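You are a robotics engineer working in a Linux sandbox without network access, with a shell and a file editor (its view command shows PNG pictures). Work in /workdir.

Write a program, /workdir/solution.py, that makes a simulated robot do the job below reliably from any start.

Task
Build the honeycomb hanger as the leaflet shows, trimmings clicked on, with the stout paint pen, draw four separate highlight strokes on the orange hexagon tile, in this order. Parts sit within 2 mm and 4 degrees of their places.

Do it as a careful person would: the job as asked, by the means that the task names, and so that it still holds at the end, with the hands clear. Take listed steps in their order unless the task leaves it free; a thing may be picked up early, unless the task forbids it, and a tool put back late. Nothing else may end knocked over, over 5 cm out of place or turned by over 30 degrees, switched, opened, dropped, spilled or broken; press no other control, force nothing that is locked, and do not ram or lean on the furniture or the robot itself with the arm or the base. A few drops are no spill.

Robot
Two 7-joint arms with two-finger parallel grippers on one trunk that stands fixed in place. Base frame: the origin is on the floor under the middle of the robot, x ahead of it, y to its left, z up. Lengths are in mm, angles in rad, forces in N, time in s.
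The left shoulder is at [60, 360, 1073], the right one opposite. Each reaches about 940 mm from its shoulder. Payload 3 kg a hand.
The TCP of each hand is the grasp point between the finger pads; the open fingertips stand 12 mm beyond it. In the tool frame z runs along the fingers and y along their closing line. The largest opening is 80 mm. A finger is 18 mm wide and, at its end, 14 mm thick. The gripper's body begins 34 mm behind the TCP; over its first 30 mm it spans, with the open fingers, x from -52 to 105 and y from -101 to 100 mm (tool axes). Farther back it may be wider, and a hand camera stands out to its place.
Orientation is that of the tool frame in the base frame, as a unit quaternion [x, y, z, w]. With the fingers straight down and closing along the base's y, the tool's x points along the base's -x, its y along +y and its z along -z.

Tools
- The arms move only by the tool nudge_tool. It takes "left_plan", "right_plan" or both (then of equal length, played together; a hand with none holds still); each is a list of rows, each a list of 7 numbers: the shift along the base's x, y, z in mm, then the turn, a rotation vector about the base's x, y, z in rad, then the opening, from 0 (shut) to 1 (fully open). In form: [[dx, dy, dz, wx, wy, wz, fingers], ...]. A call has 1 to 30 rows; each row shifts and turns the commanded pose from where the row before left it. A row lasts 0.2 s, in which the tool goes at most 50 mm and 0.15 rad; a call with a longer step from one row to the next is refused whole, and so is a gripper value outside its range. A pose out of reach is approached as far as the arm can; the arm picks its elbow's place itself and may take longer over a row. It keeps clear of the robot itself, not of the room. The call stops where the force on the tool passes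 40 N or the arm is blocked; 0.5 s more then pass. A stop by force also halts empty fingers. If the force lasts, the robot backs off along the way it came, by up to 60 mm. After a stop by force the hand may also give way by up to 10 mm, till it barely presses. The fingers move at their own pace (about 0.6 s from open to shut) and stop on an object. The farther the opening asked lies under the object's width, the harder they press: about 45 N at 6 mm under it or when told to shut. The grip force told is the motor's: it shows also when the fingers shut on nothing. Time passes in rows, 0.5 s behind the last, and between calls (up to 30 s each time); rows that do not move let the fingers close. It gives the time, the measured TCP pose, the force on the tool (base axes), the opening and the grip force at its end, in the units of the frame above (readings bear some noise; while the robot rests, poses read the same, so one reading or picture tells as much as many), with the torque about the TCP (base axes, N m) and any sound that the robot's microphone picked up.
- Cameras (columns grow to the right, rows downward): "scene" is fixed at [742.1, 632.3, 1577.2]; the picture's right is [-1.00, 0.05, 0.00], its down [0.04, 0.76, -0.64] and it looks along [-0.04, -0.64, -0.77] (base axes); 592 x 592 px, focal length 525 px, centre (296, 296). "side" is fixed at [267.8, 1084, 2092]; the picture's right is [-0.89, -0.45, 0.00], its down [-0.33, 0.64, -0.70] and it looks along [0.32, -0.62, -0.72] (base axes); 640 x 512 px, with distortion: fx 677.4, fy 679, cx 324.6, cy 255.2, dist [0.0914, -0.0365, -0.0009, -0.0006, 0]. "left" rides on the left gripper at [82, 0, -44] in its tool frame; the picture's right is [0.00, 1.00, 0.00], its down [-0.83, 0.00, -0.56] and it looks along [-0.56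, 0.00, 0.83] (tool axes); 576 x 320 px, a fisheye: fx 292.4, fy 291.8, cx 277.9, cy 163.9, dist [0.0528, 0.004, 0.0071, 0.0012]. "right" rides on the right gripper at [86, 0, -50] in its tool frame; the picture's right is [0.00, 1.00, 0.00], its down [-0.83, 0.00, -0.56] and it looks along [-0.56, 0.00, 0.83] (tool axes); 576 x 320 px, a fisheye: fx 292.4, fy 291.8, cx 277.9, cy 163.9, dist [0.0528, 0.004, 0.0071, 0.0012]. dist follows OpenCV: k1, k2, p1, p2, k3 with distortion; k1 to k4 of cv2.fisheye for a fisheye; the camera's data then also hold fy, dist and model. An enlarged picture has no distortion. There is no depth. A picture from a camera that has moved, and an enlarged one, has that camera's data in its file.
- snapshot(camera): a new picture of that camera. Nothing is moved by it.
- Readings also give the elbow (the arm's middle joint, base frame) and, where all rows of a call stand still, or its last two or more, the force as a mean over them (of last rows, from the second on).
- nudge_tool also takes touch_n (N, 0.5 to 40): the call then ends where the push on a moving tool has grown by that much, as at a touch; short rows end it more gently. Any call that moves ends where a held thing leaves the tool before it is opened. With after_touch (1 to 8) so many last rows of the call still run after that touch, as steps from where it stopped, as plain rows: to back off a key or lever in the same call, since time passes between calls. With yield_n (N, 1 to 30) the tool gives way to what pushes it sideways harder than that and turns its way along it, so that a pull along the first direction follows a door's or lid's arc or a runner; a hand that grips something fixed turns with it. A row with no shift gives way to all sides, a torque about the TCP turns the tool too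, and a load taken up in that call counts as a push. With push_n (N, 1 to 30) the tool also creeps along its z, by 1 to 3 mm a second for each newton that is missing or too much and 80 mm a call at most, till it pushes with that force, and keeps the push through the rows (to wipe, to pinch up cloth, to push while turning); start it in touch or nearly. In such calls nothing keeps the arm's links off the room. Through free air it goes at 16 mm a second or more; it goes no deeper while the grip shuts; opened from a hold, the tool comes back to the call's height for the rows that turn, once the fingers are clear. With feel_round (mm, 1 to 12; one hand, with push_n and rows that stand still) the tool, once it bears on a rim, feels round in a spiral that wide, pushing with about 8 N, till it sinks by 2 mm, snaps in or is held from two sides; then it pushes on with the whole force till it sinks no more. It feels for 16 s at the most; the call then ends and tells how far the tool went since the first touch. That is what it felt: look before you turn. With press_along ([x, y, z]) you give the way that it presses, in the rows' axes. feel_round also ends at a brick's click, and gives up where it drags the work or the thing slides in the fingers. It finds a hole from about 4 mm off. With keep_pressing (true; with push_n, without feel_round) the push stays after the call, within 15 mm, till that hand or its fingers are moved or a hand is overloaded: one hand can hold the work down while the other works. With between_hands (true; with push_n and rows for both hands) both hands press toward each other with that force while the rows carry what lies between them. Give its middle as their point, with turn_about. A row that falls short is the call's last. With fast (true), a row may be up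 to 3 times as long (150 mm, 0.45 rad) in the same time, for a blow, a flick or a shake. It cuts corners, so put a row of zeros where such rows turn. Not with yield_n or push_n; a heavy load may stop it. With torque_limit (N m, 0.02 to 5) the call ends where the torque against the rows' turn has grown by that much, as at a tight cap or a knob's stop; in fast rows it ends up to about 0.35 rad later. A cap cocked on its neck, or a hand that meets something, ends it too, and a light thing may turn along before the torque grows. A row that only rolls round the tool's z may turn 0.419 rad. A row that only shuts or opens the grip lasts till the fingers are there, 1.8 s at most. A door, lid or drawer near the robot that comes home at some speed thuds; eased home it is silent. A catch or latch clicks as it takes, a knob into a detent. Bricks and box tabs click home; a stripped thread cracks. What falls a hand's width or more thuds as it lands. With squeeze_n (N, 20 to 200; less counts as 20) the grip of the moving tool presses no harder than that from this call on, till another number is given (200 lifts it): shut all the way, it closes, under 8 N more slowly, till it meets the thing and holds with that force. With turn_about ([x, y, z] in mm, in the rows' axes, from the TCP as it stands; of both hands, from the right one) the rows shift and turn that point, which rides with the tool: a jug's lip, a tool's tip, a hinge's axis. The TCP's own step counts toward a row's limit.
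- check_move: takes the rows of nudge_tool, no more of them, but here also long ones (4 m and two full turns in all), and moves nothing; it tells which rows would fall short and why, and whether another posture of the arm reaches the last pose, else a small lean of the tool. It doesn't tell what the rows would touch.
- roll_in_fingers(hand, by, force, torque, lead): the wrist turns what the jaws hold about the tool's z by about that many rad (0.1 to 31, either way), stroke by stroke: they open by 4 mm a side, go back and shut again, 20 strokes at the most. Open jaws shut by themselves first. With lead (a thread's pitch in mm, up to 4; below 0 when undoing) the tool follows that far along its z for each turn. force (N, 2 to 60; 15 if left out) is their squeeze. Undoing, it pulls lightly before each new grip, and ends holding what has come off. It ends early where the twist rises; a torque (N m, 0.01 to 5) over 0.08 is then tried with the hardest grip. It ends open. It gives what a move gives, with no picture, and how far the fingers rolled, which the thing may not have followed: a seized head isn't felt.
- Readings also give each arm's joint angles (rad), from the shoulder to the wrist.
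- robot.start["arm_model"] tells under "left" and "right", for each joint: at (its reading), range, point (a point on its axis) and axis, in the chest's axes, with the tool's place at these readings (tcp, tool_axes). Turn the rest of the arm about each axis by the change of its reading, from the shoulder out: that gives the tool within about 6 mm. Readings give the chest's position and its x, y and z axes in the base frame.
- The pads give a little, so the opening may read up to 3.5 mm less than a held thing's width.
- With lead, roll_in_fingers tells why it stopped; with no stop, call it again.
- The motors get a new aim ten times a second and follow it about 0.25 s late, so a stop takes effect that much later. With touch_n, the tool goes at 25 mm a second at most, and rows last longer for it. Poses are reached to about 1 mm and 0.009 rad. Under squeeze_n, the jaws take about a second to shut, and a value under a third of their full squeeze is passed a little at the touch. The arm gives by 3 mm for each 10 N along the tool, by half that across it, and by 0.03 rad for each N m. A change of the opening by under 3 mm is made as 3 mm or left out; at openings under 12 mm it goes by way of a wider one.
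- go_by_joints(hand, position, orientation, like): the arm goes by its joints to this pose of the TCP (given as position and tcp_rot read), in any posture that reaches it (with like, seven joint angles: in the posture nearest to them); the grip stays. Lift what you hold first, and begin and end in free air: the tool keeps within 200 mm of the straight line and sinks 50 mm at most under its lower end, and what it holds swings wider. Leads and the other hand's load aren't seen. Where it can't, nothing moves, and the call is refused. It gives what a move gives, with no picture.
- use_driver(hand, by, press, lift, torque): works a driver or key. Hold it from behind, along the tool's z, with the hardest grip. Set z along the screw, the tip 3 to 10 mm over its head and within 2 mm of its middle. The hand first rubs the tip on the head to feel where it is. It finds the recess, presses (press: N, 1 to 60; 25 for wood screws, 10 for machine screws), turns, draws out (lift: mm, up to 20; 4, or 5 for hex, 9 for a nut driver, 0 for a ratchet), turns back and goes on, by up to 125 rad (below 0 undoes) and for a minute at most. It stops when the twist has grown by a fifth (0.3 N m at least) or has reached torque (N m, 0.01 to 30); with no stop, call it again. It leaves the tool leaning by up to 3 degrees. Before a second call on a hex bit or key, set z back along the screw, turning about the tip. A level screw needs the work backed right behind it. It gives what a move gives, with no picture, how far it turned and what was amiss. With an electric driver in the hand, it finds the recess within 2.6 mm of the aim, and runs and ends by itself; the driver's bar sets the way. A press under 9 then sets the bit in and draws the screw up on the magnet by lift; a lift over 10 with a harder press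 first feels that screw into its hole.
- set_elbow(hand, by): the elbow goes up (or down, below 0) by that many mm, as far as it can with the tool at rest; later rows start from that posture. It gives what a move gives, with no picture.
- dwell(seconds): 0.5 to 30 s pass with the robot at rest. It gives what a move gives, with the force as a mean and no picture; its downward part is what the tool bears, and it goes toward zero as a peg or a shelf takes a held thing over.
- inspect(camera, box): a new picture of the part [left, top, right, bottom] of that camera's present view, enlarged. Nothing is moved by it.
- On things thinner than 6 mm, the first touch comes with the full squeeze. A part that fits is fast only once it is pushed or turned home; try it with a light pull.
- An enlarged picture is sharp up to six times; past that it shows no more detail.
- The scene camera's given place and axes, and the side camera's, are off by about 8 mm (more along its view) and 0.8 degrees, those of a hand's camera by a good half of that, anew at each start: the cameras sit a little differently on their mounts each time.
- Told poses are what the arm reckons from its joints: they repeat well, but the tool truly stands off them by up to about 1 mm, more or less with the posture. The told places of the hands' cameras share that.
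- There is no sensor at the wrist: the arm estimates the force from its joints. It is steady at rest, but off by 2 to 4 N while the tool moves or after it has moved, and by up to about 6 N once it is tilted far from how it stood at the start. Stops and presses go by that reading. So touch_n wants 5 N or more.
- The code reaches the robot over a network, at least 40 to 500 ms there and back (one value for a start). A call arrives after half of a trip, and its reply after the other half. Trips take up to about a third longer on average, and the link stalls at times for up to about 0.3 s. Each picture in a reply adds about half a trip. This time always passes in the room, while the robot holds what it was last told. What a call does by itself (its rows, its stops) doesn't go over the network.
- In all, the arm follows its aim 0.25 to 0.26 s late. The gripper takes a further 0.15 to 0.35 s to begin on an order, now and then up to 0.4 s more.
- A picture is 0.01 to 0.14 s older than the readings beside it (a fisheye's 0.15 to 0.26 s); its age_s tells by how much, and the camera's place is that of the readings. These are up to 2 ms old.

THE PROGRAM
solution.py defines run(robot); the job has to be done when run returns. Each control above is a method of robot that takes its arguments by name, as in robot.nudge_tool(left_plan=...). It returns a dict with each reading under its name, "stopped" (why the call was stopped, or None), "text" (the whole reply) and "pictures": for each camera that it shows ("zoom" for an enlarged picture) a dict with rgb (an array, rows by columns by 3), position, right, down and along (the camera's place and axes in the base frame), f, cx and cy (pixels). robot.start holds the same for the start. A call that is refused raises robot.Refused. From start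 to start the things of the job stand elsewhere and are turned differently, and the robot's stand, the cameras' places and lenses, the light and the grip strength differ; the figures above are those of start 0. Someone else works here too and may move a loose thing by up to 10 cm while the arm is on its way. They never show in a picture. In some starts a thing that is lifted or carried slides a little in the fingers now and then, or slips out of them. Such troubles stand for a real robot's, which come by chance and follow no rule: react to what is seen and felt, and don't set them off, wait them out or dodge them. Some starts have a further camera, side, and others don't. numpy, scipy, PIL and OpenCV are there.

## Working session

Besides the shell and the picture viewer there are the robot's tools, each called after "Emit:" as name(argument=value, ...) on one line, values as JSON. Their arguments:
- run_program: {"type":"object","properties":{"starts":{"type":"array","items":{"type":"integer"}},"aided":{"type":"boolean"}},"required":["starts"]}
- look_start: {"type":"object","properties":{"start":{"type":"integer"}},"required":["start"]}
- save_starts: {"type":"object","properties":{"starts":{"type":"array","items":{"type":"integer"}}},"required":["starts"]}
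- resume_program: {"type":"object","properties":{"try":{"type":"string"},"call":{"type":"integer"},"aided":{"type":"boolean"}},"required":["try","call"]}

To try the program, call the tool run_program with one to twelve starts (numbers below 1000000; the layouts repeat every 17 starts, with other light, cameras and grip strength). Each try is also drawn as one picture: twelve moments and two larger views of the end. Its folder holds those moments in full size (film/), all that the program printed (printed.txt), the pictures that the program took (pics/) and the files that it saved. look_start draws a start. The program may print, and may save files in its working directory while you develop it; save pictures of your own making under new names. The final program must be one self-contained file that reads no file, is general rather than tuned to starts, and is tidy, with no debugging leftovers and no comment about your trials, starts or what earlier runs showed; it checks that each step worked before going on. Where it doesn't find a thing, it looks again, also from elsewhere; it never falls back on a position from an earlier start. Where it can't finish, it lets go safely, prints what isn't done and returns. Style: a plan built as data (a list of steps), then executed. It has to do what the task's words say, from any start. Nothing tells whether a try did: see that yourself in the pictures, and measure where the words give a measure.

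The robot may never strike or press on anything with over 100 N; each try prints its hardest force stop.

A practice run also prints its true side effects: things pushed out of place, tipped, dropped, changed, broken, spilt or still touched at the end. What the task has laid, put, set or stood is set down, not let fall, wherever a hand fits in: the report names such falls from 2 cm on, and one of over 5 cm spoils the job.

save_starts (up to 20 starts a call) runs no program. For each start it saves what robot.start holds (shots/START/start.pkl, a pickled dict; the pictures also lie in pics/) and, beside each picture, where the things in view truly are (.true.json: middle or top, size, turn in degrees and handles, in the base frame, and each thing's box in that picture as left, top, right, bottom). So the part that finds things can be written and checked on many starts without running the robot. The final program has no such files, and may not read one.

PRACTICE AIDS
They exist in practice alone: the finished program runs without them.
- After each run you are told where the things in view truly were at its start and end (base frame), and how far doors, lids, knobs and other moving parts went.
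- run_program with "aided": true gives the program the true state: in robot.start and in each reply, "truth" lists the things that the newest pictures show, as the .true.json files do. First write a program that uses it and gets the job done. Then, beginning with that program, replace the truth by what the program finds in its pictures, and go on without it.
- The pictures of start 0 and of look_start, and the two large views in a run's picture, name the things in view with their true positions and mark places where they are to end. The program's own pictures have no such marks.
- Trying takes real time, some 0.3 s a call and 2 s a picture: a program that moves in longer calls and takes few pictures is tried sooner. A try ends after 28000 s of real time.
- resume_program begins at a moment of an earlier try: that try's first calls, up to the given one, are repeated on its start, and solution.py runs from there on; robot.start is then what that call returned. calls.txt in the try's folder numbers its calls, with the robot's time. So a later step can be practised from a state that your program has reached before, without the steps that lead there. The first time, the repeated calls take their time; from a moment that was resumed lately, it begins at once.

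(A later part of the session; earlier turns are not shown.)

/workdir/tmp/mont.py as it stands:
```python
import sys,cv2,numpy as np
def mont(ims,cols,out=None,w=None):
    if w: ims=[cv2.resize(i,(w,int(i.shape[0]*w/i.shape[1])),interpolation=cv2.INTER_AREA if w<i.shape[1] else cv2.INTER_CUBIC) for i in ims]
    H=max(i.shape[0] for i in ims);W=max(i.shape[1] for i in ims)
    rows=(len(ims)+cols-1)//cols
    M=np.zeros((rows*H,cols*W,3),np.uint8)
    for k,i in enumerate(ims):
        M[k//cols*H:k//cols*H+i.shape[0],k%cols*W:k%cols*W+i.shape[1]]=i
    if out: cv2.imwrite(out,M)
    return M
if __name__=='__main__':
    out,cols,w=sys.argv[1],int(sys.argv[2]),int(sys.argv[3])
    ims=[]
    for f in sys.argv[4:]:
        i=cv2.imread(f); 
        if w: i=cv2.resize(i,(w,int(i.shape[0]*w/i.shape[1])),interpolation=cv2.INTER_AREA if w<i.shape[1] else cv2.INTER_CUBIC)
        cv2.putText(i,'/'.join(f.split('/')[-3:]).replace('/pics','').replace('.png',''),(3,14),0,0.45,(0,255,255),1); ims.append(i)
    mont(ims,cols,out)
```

View /workdir/tmp/a.png

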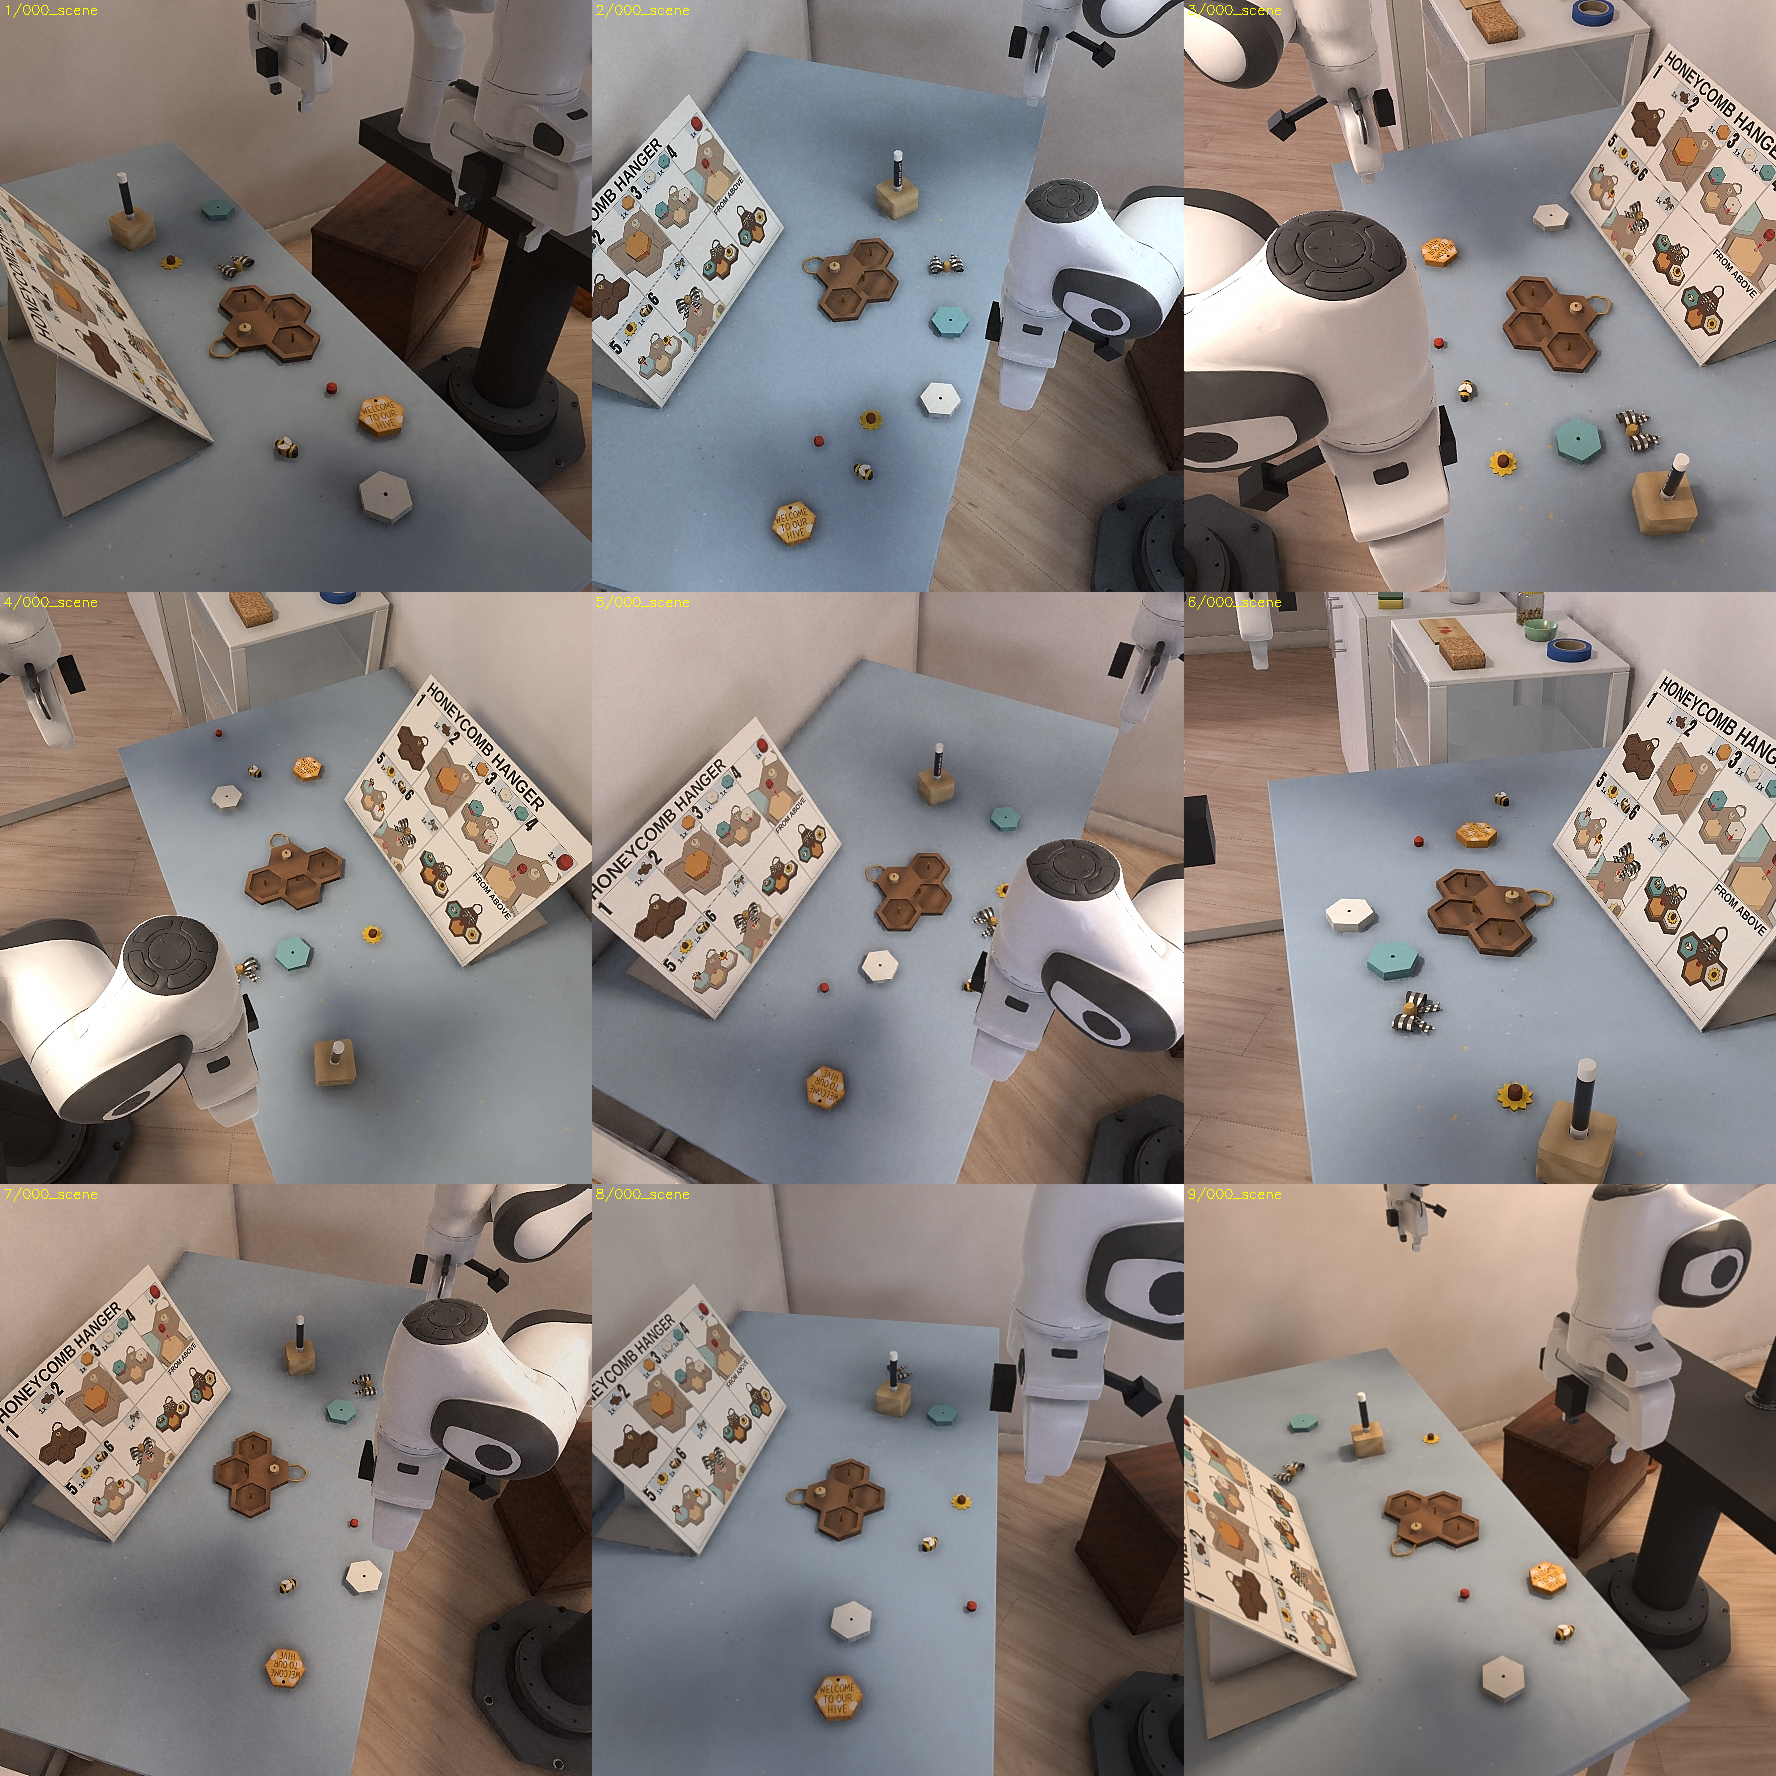

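View /workdir/tmp/b.png

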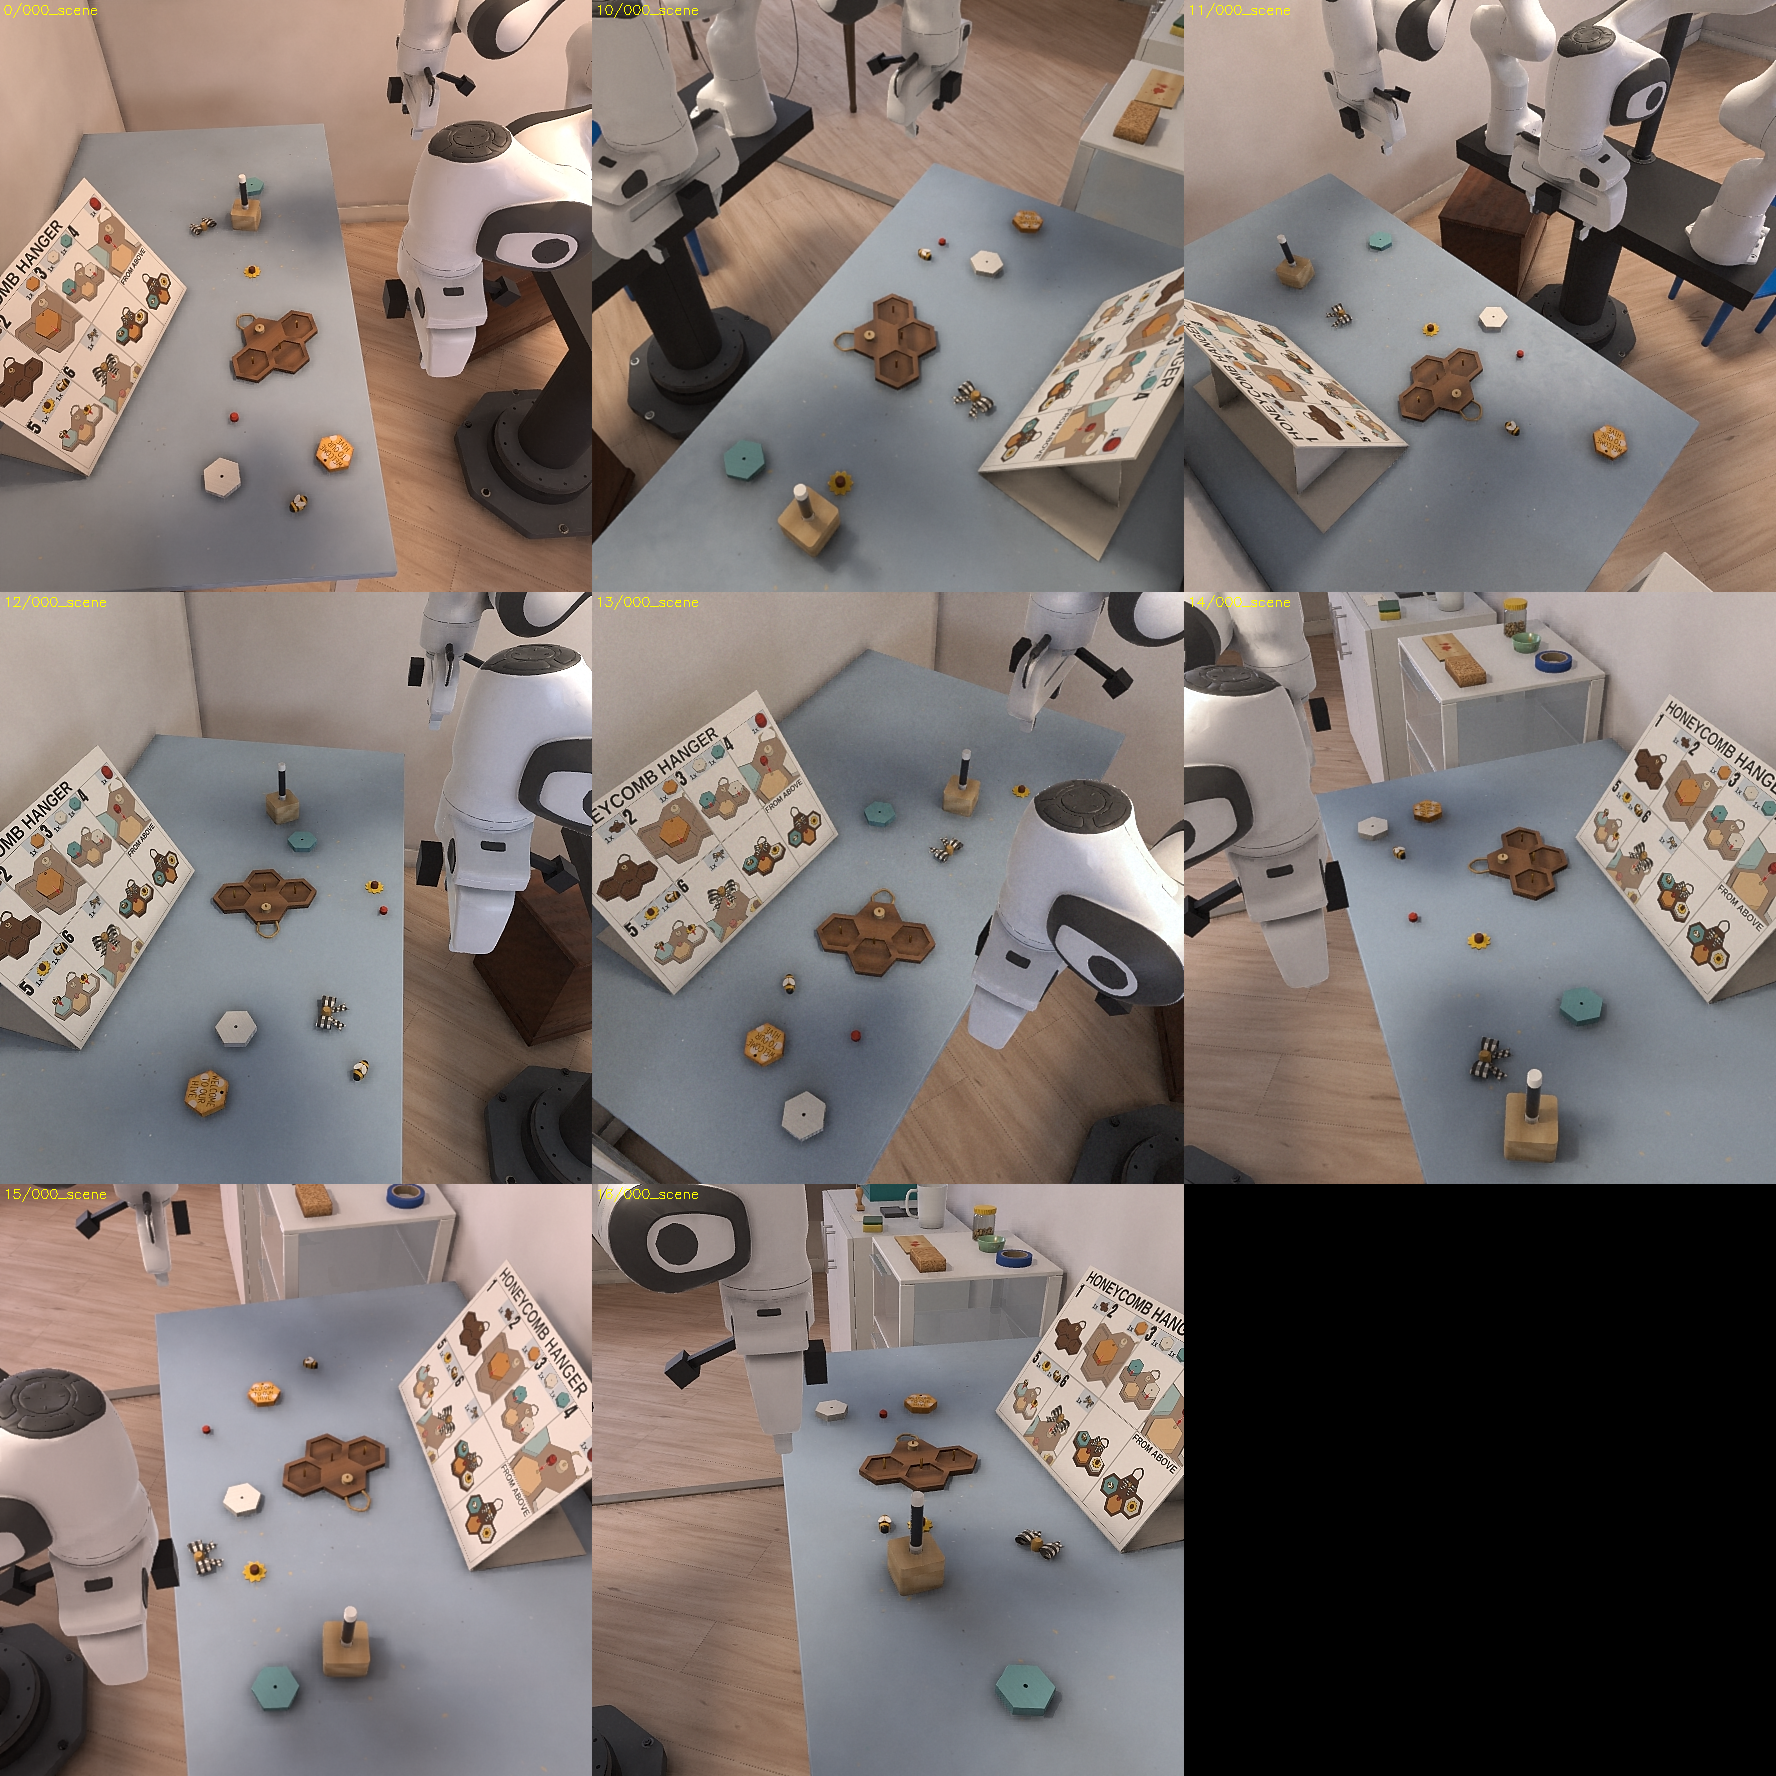

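```bash
cd /workdir; cat > solution.py <<'E'
import numpy as np, pickle
from scipy.spatial.transform import Rotation as R
def run(robot):
    st={'s':robot.start}
    def go(hand,pos,yaw,pitch=0,op=1.0):
        s=st['s']
        p0=np.array(s[hand+'_position']); r0=R.from_quat(s[hand+'_tcp_rot'])
        r1=R.from_euler('z',yaw)*R.from_euler('y',pitch)*R.from_quat([0,1,0,0])
        w=(r1*r0.inv()).as_rotvec(); d=np.array(pos)-p0
        n=int(max(np.linalg.norm(d)/45,np.linalg.norm(w)/0.14))+1
        st['s']=robot.nudge_tool(**{hand+'_plan':[list(d/n)+list(w/n)+[op]]*n})
        print(st['s']['text'])
    go('left',[800,60,1000],0,-0.5)
    r=robot.snapshot(camera='left')
    print(r.keys(), r['text'])
    for box in ([100,0,476,320],[150,100,290,240],[270,100,410,240]):
        r=robot.inspect(camera='left',box=box)
        print(r['text'],{k:(v if k!='rgb' else v.shape) for k,v in r['pictures']['zoom'].items()})
    go('left',[560,300,1020],0)
    for box in ([0,170,200,480],[0,170,120,330],[70,170,190,330],[0,300,140,480]):
        r=robot.inspect(camera='scene',box=box)
        print(r['text'],{k:(v if k!='rgb' else v.shape) for k,v in r['pictures']['zoom'].items()})
E
```

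```text
(no output)
```

Emit:
run_program(starts=[0], aided=true)

```text
start 0: the program ran to its end; ended at 9 s after 10 calls; force stops 0; side effects: none; picture: runs/003_start0/film.png
truly, at the start (base frame, mm): honeycomb frame middle [775.0, 27.0, 753.0], turned -138.0 degrees; teal hexagon tile middle [808.0, -455.0, 747.0], turned 72.0 degrees; orange hexagon tile middle [672.0, 268.0, 747.0], turned -52.0 degrees; white hexagon tile middle [856.0, 298.0, 747.0], turned -22.0 degrees; red bead middle [839.0, 191.0, 747.0], turned 76.0 degrees; small sunflower middle [808.0, -161.0, 747.0], turned -71.0 degrees; gingham bow middle [929.0, -320.0, 748.0], turned 37.0 degrees; resin bee middle [736.0, 346.0, 747.0], turned 31.0 degrees; stout paint pen middle [820.0, -327.0, 811.0], turned -101.0 degrees; pen stand middle [819.0, -327.0, 763.0], turned -101.0 degrees
truly, at the end (base frame, mm): honeycomb frame middle [775.0, 27.0, 753.0], turned -138.0 degrees; teal hexagon tile middle [808.0, -455.0, 747.0], turned 72.0 degrees; orange hexagon tile middle [672.0, 268.0, 747.0], turned -52.0 degrees; white hexagon tile middle [856.0, 298.0, 747.0], turned -22.0 degrees; red bead middle [839.0, 191.0, 747.0], turned 76.0 degrees; small sunflower middle [808.0, -161.0, 747.0], turned -71.0 degrees; gingham bow middle [929.0, -320.0, 748.0], turned 37.0 degrees; resin bee middle [736.0, 346.0, 747.0], turned 31.0 degrees; stout paint pen middle [820.0, -327.0, 811.0], turned -101.0 degrees; pen stand middle [819.0, -327.0, 763.0], turned -101.0 degrees
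ight': array([-0.0034,  1.    ,  0.0056]), 'down': array([ 0.4595, -0.0035,  0.8882]), 'along': array([ 0.8882,  0.0056, -0.4595]), 'f': 1115.3, 'cx': 527.4, 'cy': 261.9, 'age_s': 0.229, 'rgb': (576, 576, 3)}
3.80 times; it has an f, cx and cy of its own {'position': array([ 705.8,   60.7, 1000.7]), 'right': array([-0.0034,  1.    ,  0.0056]), 'down': array([ 0.4595, -0.0035,  0.8882]), 'along': array([ 0.8882,  0.0056, -0.4595]), 'f': 1111.4, 'cx': 31.4, 'cy': 262.0, 'age_s': 0.251, 'rgb': (576, 576, 3)}
t: 6.7
left_position: [561.1, 299.6, 1020.1]
left_tcp_rot: [0.002, 1.0, -0.004, 0.007]
left_force: [1.8, -1.2, 1.0]
left_wrist_torque: [0.22, 0.0, -0.05]
left_finger_gap: 79.9
left_grip_force: 0.1
left_joint angles: [0.056, -0.075, 0.061, 2.3, 0.012, 0.901, 0.105]
left_elbow: [118.1, 352.1, 1394.1]
right_position: [471.4, -294.2, 1013.4]
right_tcp_rot: [0.0, 1.0, 0.0, 0.0]
right_force: [-0.1, -1.3, -0.5]
right_wrist_torque: [0.17, 0.16, -0.03]
right_finger_gap: 79.9
right_grip_force: 0.0
right_joint angles: [0.08, -0.323, 0.079, 2.574, 0.031, 0.888, 0.134]
right_elbow: [37.1, -354.9, 1399.0]
left joints allow a turn about the tool's z of: [3.665, -1.92]
chest position: [0.1, -0.2, 1073.0]
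chest axes: [[1.0, 0.0, -0.0002], [0.0, 1.0, 0.0002], [0.0002, -0.0002, 1.0]]
1.91 times; it has an f, cx and cy of its own {'position': array([ 742.1,  632.3, 1577.2]), 'right': array([-0.9985,  0.0549,  0.    ]), 'down': array([ 0.0421,  0.7643, -0.6435]), 'along': array([-0.0354, -0.6426, -0.7654]), 'f': 1002.6, 'cx': 565.3, 'cy': 240.6, 'age_s': 0.067, 'rgb': (592, 592, 3)}
3.70 times; it has an f, cx and cy of its own {'position': array([ 742.1,  632.3, 1577.2]), 'right': array([-0.9985,  0.0549,  0.    ]), 'down': array([ 0.0421,  0.7643, -0.6435]), 'along': array([-0.0354, -0.6426, -0.7654]), 'f': 1942.5, 'cx': 1095.2, 'cy': 466.2, 'age_s': 0.076, 'rgb': (592, 592, 3)}
3.70 times; it has an f, cx and cy of its own {'position': array([ 742.1,  632.3, 1577.2]), 'right': array([-0.9985,  0.0549,  0.    ]), 'down': array([ 0.0421,  0.7643, -0.6435]), 'along': array([-0.0354, -0.6426, -0.7654]), 'f': 1942.5, 'cx': 910.2, 'cy': 466.2, 'age_s': 0.084, 'rgb': (592, 592, 3)}
3.29 times; it has an f, cx and cy of its own {'position': array([ 742.1,  632.3, 1577.2]), 'right': array([-0.9985,  0.0549,  0.    ]), 'down': array([ 0.0421,  0.7643, -0.6435]), 'along': array([-0.0354, -0.6426, -0.7654]), 'f': 1726.7, 'cx': 973.5, 'cy': -13.2, 'age_s': 0.076, 'rgb': (592, 592, 3)}
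```

```bash
cd /workdir; ls -R runs/003_start0; cat runs/003_start0/calls.txt; head -60 runs/003_start0/printed.txt | cut -c1-600
```

```text
runs/003_start0:
calls.txt
film
film.png
pics
printed.txt
solution.py

runs/003_start0/film:
00_0s.png
01_0s.png
02_0s.png
03_7s.png
04_7s.png
05_7s.png
06_7s.png
07_7s.png
08_7s.png
09_9s.png
10_9s.png
11_9s.png

runs/003_start0/pics:
000_left.json
000_left.png
000_right.json
000_right.png
000_scene.json
000_scene.png
000_side.json
000_side.png
002_left.json
002_left.png
003_zoom.json
003_zoom.png
004_zoom.json
004_zoom.png
005_zoom.json
005_zoom.png
008_zoom.json
008_zoom.png
009_zoom.json
009_zoom.png
010_zoom.json
010_zoom.png
011_zoom.json
011_zoom.png
1 2.1 s nudge_tool
2 2.5 s snapshot
3 3.0 s inspect
4 3.5 s inspect
5 4.0 s inspect
6 6.7 s nudge_tool
7 7.0 s inspect
8 7.6 s inspect
9 8.1 s inspect
10 8.7 s inspect
t: 2.1
left_position: [799.5, 60.3, 1000.4]
left_tcp_rot: [-0.001, 0.97, 0.003, 0.244]
left_force: [0.5, -0.9, 0.2]
left_wrist_torque: [0.13, 0.07, -0.18]
left_finger_gap: 79.9
left_grip_force: 0.0
left_joint angles: [0.384, 0.654, 0.026, 1.447, -0.367, 0.614, 0.658]
left_elbow: [298.0, 260.9, 1272.8]
right_position: [470.9, -294.1, 1013.8]
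right_tcp_rot: [0.0, 1.0, 0.0, 0.0]
right_force: [-0.9, -0.3, -0.1]
right_wrist_torque: [0.03, 0.01, 0.0]
right_finger_gap: 79.9
right_grip_force: 0.1
right_joint angles: [0.08, -0.323, 0.079, 2.574, 0.031, 0.888, 0.134]
right_elbow: [37.1, -354.9, 1399.0]
left joints allow a turn about the tool's z of: [4.538, -1.92]
chest position: [-0.4, 0.1, 1073.0]
chest axes: [[1.0, 0.0, 0.0003], [0.0, 1.0, -0.0001], [-0.0003, 0.0001, 1.0]]
dict_keys(['stopped', 'text', 'taken', 'truth', 'pictures']) taken
1.22 times; it has an f, cx and cy of its own {'position': array([ 705.8,   60.6, 1000.7]), 'right': array([-0.0033,  1.    ,  0.0056]), 'down': array([ 0.4594, -0.0035,  0.8883]), 'along': array([ 0.8883,  0.0056, -0.4594]), 'f': 355.7, 'cx': 267.9, 'cy': 295.1, 'age_s': 0.251, 'rgb': (576, 576, 3)}
3.81 times; it has an f, cx and cy of its own {'position': array([ 705.8,   60.6, 1000.8]), 'right': array([-0.0034,  1.    ,  0.0056]), 'down': array([ 0.4595, -0.0035,  0.8882]), 'along': array([ 0.8882,  0.0056, -0.4595]), 'f': 1115.3, 'cx': 527.4, 'cy': 261.9, 'age_s': 0.229, 'rgb': (576, 576, 3)}
3.80 times; it has an f, cx and cy of its own {'position': array([ 705.8,   60.7, 1000.7]), 'right': array([-0.0034,  1.    ,  0.0056]), 'down': array([ 0.4595, -0.0035,  0.8882]), 'along': array([ 0.8882,  0.0056, -0.4595]), 'f': 1111.4, 'cx': 31.4, 'cy': 262.0, 'age_s': 0.251, 'rgb': (576, 576, 3)}
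t: 6.7
left_position: [561.1, 299.6, 1020.1]
left_tcp_rot: [0.002, 1.0, -0.004, 0.007]
left_force: [1.8, -1.2, 1.0]
left_wrist_torque: [0.22, 0.0, -0.05]
left_finger_gap: 79.9
left_grip_force: 0.1
left_joint angles: [0.056, -0.075, 0.061, 2.3, 0.012, 0.901, 0.105]
left_elbow: [118.1, 352.1, 1394.1]
right_position: [471.4, -294.2, 1013.4]
right_tcp_rot: [0.0, 1.0, 0.0, 0.0]
right_force: [-0.1, -1.3, -0.5]
right_wrist_torque: [0.17, 0.16, -0.03]
right_finger_gap: 79.9
right_grip_force: 0.0
right_joint angles: [0.08, -0.323, 0.079, 2.574, 0.031, 0.888, 0.134]
right_elbow: [37.1, -354.9, 1399.0]
left joints allow a turn about the tool's z of: [3.665, -1.92]
chest position: [0.1, -0.2, 1073.0]
chest axes: [[1.0, 0.0, -0.0002], [0.0, 1.0, 0.0002], [0.0002, -0.0002, 1.0]]
1.91 times; it has an f, cx and cy of its own {'position': array([ 742.1,  632.3, 1577.2]), 'right': array([-0.9985,  0.0549,  0.    ]), 'down': array([ 0.0421,  0.7643, -0.6435]), 'along': array([-0.0354, -0.6426, -0.7654]), 'f': 1002.6, 'cx': 565.3, 'cy': 240.6, 'age_s': 0.067, 'rgb': (592, 592, 3)}
3.70 times; it has an f, cx and cy of its own {'position': array([ 742.1,  632.3, 1577.2]), 'right': array([-0.9985,  0.0549,  0.    ]), 'down': array([ 0.0421,  0.7643, -0.6435]), 'along': array([-0.0354, -0.6426, -0.7654]), 'f': 1942.5, 'cx': 1095.2, 'cy': 466.2, 'age_s': 0.076, 'rgb': (592, 592, 3)}
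3.70 times; it has an f, cx and cy of its own {'position': array([ 742.1,  632.3, 1577.2]), 'right': array([-0.9985,  0.0549,  0.    ]), 'down': array([ 0.0421,  0.7643, -0.6435]), 'along': array([-0.0354, -0.6426, -0.7654]), 'f': 1942.5, 'cx': 910.2, 'cy': 466.2, 'age_s': 0.084, 'rgb': (592, 592, 3)}
3.29 times; it has an f, cx and cy of its own {'position': array([ 742.1,  632.3, 1577.2]), 'right': array([-0.9985,  0.0549,  0.    ]), 'down': array([ 0.0421,  0.7643, -0.6435]), 'along': array([-0.0354, -0.6426, -0.7654]), 'f': 1726.7, 'cx': 973.5, 'cy': -13.2, 'age_s': 0.076, 'rgb': (592, 592, 3)}
```

View /workdir/runs/003_start0/film.png

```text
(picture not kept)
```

```bash
cd /workdir; python3 - <<'E'
import cv2,sys
sys.path.insert(0,'tmp')
from mont import mont
p='runs/003_start0/pics/'
ims=[cv2.rotate(cv2.imread(p+f'00{i}_zoom.png'),cv2.ROTATE_180) for i in (3,5,4)]
mont(ims,3,'tmp/a.png')
E
```

```text
(no output)
```

View /workdir/tmp/a.png

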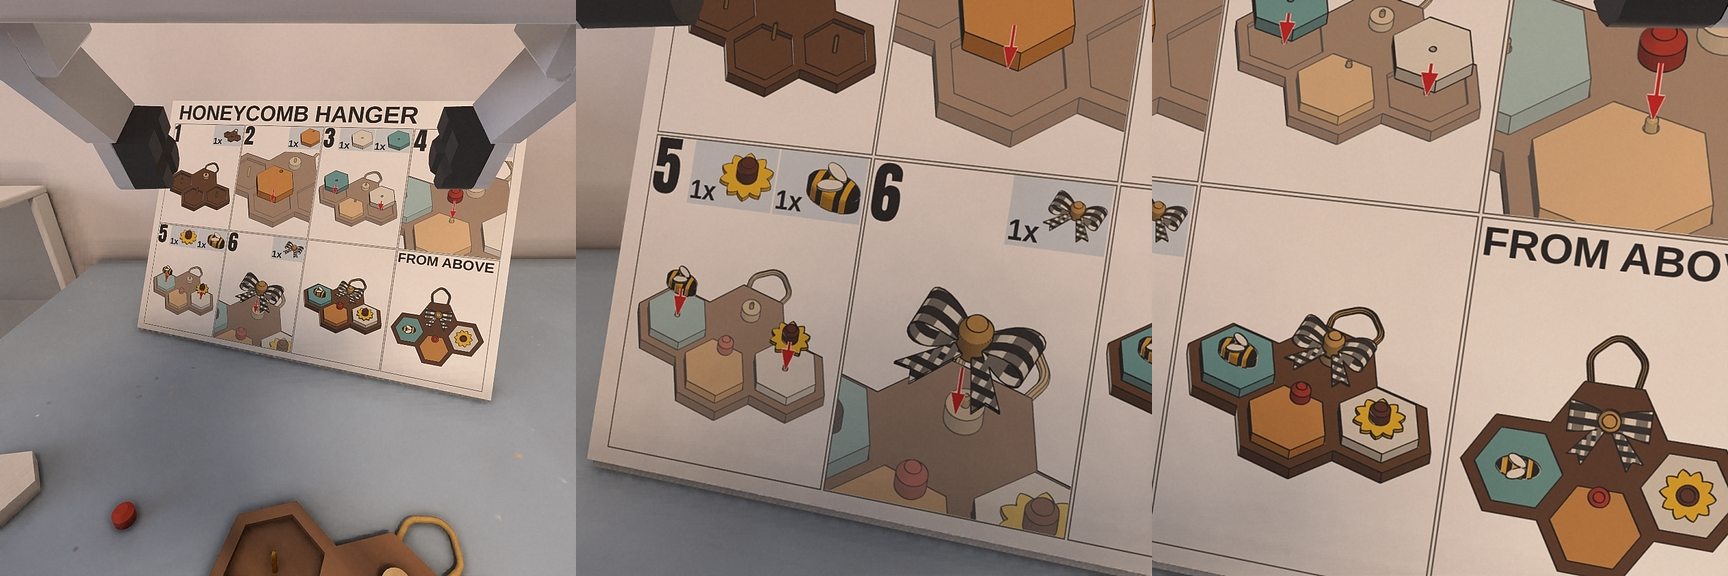

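```bash
cd /workdir; mkdir -p dev; cat > dev/lib0.py <<'E'
import numpy as np, pickle, cv2
from scipy.spatial.transform import Rotation as R
def project(c,P):
    P=np.atleast_2d(P)-c['position']
    q=np.stack([P@c['right'],P@c['down'],P@c['along']],-1)
    if c.get('model')=='fisheye':
        r=np.hypot(q[:,0],q[:,1]); th=np.arctan2(r,q[:,2]); k=c['dist']
        td=th*(1+k[0]*th**2+k[1]*th**4+k[2]*th**6+k[3]*th**8)/np.maximum(r,1e-9)
        return np.stack([c['cx']+c['f']*q[:,0]*td,c['cy']+c['fy']*q[:,1]*td],-1)
    return np.stack([c['cx']+c['f']*q[:,0]/q[:,2],c['cy']+c['f']*q[:,1]/q[:,2]],-1)
class D:
    def __init__(s,robot):
        s.r=robot; s.s=robot.start; s.log=[]
        s.cam={}
        for h in ('left','right'):
            c=robot.start['pictures'][h]; p,r=s.pose(h)
            s.cam[h]=dict(c,position=r.inv().apply(c['position']-p),**{k:r.inv().apply(c[k]) for k in('right','down','along')})
        s.T={t['name']:t for t in robot.start.get('truth',[])} if isinstance(robot.start.get('truth'),list) else robot.start.get('truth')
    def pose(s,h): return np.array(s.s[h+'_position']),R.from_quat(s.s[h+'_tcp_rot'])
    def go(s,hand,pos,yaw,pitch=0,op=1.0,v=45,**kw):
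        p0,r0=s.pose(hand)
        r1=R.from_euler('z',yaw)*R.from_euler('y',pitch)*R.from_quat([0,1,0,0])
        w=(r1*r0.inv()).as_rotvec(); d=np.array(pos)-p0
        n=int(max(np.linalg.norm(d)/v,np.linalg.norm(w)/0.14))+1
        s.s=s.r.nudge_tool(**{hand+'_plan':[list(d/n)+list(w/n)+[op]]*n},**kw)
        s.say(hand,pos)
    def say(s,hand,pos=None):
        print(hand,np.round(pos,1) if pos is not None else '',s.s[hand+'_position'],s.s[hand+'_tcp_rot'],'F',s.s[hand+'_force'],'gap',s.s[hand+'_finger_gap'],s.s[hand+'_grip_force'],s.s['stopped'])
    def zoom(s,h,P,half,tag=''):
        p,r=s.pose(h); c=s.cam[h]
        c=dict(c,position=p+r.apply(c['position']),**{k:r.apply(c[k]) for k in('right','down','along')})
        u=project(c,P)[0]; hp=half/np.linalg.norm(np.array(P)-c['position'])*c['f']
        box=[int(max(0,u[0]-hp)),int(max(0,u[1]-hp)),int(min(576,u[0]+hp)),int(min(320,u[1]+hp))]
        z=s.r.inspect(camera=h,box=box)
        s.log.append(dict(tag=tag,hand=h,pos=p,quat=r.as_quat(),box=box,pic=z['pictures']['zoom'],s={k:v for k,v in s.s.items() if k!='pictures'}))
        return z['pictures']['zoom']
    def save(s): pickle.dump(s.log,open('log.pkl','wb'))
E
cat dev/lib0.py > solution.py; cat >> solution.py <<'E'
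def run(robot):
    d=D(robot)
    print(robot.start['truth'] if not isinstance(robot.start['truth'],list) else robot.start['truth'][0])
    T=d.T
    d.go('left',[900,30,960],-0.25,-0.35)
    robot.snapshot(camera='left')
    for box in ([130,80,230,180],[130,160,230,260],[200,80,300,180],[200,160,300,260],[280,160,380,260]):
        robot.inspect(camera='left',box=box)
    d.go('left',[775,27,960],0)
    for n,h,half in (('honeycomb frame',130,110),('red bead',60,25),('white hexagon tile',70,45),('resin bee',60,25),('orange hexagon tile',70,45)):
        c=np.array(T[n]['centre'])
        d.go('left',c+[0,0,h],0)
        d.zoom('left',c,half,n)
        d.go('left',c+[70,0,h+20],0,0.35)
        d.zoom('left',c,half,n)
        d.go('left',c+[0,0,h+40],0)
    d.go('left',[560,300,1020],0)
    for n,h,half in (('small sunflower',60,30),('stout paint pen',130,80),('gingham bow',170,40),):
        c=np.array(T[n]['centre'])
        d.go('right',[c[0],c[1],980],0)
        if n=='gingham bow':
            d.go('right',c+[0,0,60],-1.57)
        else: d.go('right',c+[0,0,h],0)
        d.zoom('right',c,half,n)
        d.go('right',[c[0],c[1],980],0)
    d.save()
E
```

```text
(no output)
```

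Emit:
run_program(starts=[0], aided=true)

```text
start 0: the program ran to its end; ended at 57 s after 46 calls; force stops 0; side effects: none; picture: runs/004_start0/film.png
truly, at the start (base frame, mm): honeycomb frame middle [775.0, 27.0, 753.0], turned -138.0 degrees; teal hexagon tile middle [808.0, -455.0, 747.0], turned 72.0 degrees; orange hexagon tile middle [672.0, 268.0, 747.0], turned -52.0 degrees; white hexagon tile middle [856.0, 298.0, 747.0], turned -22.0 degrees; red bead middle [839.0, 191.0, 747.0], turned 76.0 degrees; small sunflower middle [808.0, -161.0, 747.0], turned -71.0 degrees; gingham bow middle [929.0, -320.0, 748.0], turned 37.0 degrees; resin bee middle [736.0, 346.0, 747.0], turned 31.0 degrees; stout paint pen middle [820.0, -327.0, 811.0], turned -101.0 degrees; pen stand middle [819.0, -327.0, 763.0], turned -101.0 degrees
truly, at the end (base frame, mm): honeycomb frame middle [775.0, 27.0, 753.0], turned -138.0 degrees; teal hexagon tile middle [808.0, -455.0, 747.0], turned 72.0 degrees; orange hexagon tile middle [672.0, 268.0, 747.0], turned -52.0 degrees; white hexagon tile middle [856.0, 298.0, 747.0], turned -22.0 degrees; red bead middle [839.0, 191.0, 747.0], turned 76.0 degrees; small sunflower middle [808.0, -161.0, 747.0], turned -71.0 degrees; gingham bow middle [929.0, -320.0, 748.0], turned 37.0 degrees; resin bee middle [736.0, 346.0, 747.0], turned 31.0 degrees; stout paint pen middle [820.0, -327.0, 811.0], turned -101.0 degrees; pen stand middle [819.0, -327.0, 763.0], turned -101.0 degrees
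.4, 26.9, 923.0] [0.001, 1.0, -0.001, -0.002] F [0.7, -1.0, 1.4] gap 79.9 0.1 None
left [839. 191. 807.] [839.3, 189.7, 806.8] [-0.002, 1.0, 0.002, 0.002] F [0.2, 1.8, -0.4] gap 79.9 0.1 None
left [909. 191. 827.] [842.2, 190.8, 807.1] [-0.002, 1.0, 0.002, -0.008] F [0.3, 0.1, -1.4] gap 79.9 0.1 None
left [839. 191. 847.] [838.5, 191.2, 846.4] [-0.002, 1.0, 0.002, 0.002] F [0.5, -1.0, 1.4] gap 79.9 0.0 None
left [856. 298. 817.] [856.4, 297.3, 818.4] [0.004, 1.0, -0.004, 0.002] F [1.9, -2.0, 1.4] gap 79.9 0.0 None
left [926. 298. 837.] [859.4, 297.8, 819.6] [0.003, 1.0, -0.003, -0.006] F [1.4, -0.4, 0.9] gap 79.9 0.0 None
left [856. 298. 857.] [855.4, 298.5, 856.7] [-0.002, 1.0, 0.001, -0.002] F [-0.1, -1.5, 1.4] gap 79.9 0.0 None
left [736. 346. 807.] [736.9, 345.0, 805.7] [0.003, 1.0, 0.002, -0.001] F [-0.8, -0.9, 0.9] gap 79.9 0.2 None
left [806. 346. 827.] [797.5, 346.0, 825.7] [0.0, 0.988, -0.002, -0.155] F [0.8, -2.2, 0.3] gap 79.9 0.1 None
left [736. 346. 847.] [736.9, 346.5, 846.8] [0.0, 1.0, -0.002, 0.003] F [0.7, -0.8, 0.4] gap 79.9 0.1 None
left [672. 268. 817.] [671.6, 267.9, 817.4] [-0.001, 1.0, 0.004, -0.003] F [0.3, -1.5, 3.0] gap 79.9 0.0 None
left [742. 268. 837.] [742.1, 268.2, 837.8] [-0.003, 0.985, -0.004, -0.173] F [-0.2, -0.1, 1.4] gap 79.9 0.0 None
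left [672. 268. 857.] [672.5, 267.2, 856.5] [-0.001, 1.0, 0.003, -0.002] F [0.1, -0.5, 2.0] gap 79.9 0.1 None
left [ 560  300 1020] [560.1, 301.3, 1019.0] [0.002, 1.0, -0.001, 0.002] F [-0.1, 0.3, 0.7] gap 79.9 0.1 None
right [ 808. -161.  980.] [807.3, -160.7, 981.1] [0.0, 1.0, 0.0, -0.001] F [-1.8, -0.3, 0.9] gap 79.9 0.0 None
right [ 808. -161.  807.] [808.5, -161.4, 806.4] [0.0, 1.0, 0.0, 0.0] F [-1.3, -1.0, 0.4] gap 79.9 0.0 None
right [ 808. -161.  980.] [807.9, -161.1, 980.9] [0.0, 1.0, 0.0, 0.0] F [-0.2, -0.7, -0.1] gap 79.9 0.1 None
right [ 820. -327.  980.] [819.7, -326.7, 979.0] [0.0, 1.0, 0.002, 0.0] F [0.2, 0.3, 0.6] gap 79.9 0.0 None
right [ 820. -327.  941.] [820.6, -326.9, 941.3] [0.0, 1.0, 0.0, 0.0] F [-0.1, -1.1, -0.5] gap 79.9 0.0 None
right [ 820. -327.  980.] [819.9, -327.3, 978.9] [0.0, 1.0, 0.0, 0.0] F [-1.5, 0.7, -0.6] gap 79.9 0.2 None
right [ 929. -320.  980.] [857.1, -324.5, 980.3] [0.0, 1.0, 0.0, 0.0] F [1.3, 0.4, 0.9] gap 79.9 0.0 None
right [ 929. -320.  808.] [859.7, -324.7, 972.4] [0.036, 0.999, 0.0, 0.002] F [-2.1, -0.2, -0.9] gap 79.9 0.1 None
right [ 929. -320.  980.] [859.6, -324.8, 972.2] [0.035, 0.999, 0.0, 0.002] F [-2.3, 0.5, -0.7] gap 79.9 0.1 None
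```

```bash
cd /workdir; ls runs/004_start0 runs/004_start0/pics | tr '\n' ' '; head -3 runs/004_start0/printed.txt | cut -c1-400; python3 - <<'E'
import cv2,sys,glob
sys.path.insert(0,'tmp')
from mont import mont
f=sorted(glob.glob('runs/004_start0/pics/*zoom.png'))
ims=[cv2.rotate(cv2.imread(x),cv2.ROTATE_180) for x in f]
mont(ims[:5],3,'tmp/a.png')
mont([ims[i] for i in (5,7,9,11,12,13,14,15,16)],3,'tmp/b.png')
E
```

```text
runs/004_start0: calls.txt film film.png log.pkl pics printed.txt solution.py  runs/004_start0/pics: 000_left.json 000_left.png 000_right.json 000_right.png 000_scene.json 000_scene.png 000_side.json 000_side.png 002_left.json 002_left.png 003_zoom.json 003_zoom.png 004_zoom.json 004_zoom.png 005_zoom.json 005_zoom.png 007_zoom.json 007_zoom.png 008_zoom.json 008_zoom.png 011_zoom.json 011_zoom.png 014_zoom.json 014_zoom.png 017_zoom.json 017_zoom.png 020_zoom.json 020_zoom.png 023_zoom.json 023_zoom.png 025_zoom.json 025_zoom.png 029_zoom.json 029_zoom.png 032_zoom.json 032_zoom.png 035_zoom.json 035_zoom.png 038_zoom.json 038_zoom.png 044_zoom.json 044_zoom.png 049_zoom.json 049_zoom.png 054_zoom.json 054_zoom.png {'name': 'honeycomb frame', 'centre': [775.0, 27.0, 753.0], 'size': [202.0, 179.0, 26.0], 'yaw': -138.0, 'tilt': 0, 'foot_top_z': [740.0, 766.0]}
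left [900  30 960] [866.6, 50.1, 966.7] [0.111, 0.981, -0.018, 0.157] F [1.6, -1.3, 0.3] gap 79.9 0.0 None
left [775  27 960] [775.1, 27.0, 960.0] [-0.002, 1.0, -0.002, 0.002] F [0.3, -1.0, 0.3] gap 79.9 0.1 None
```

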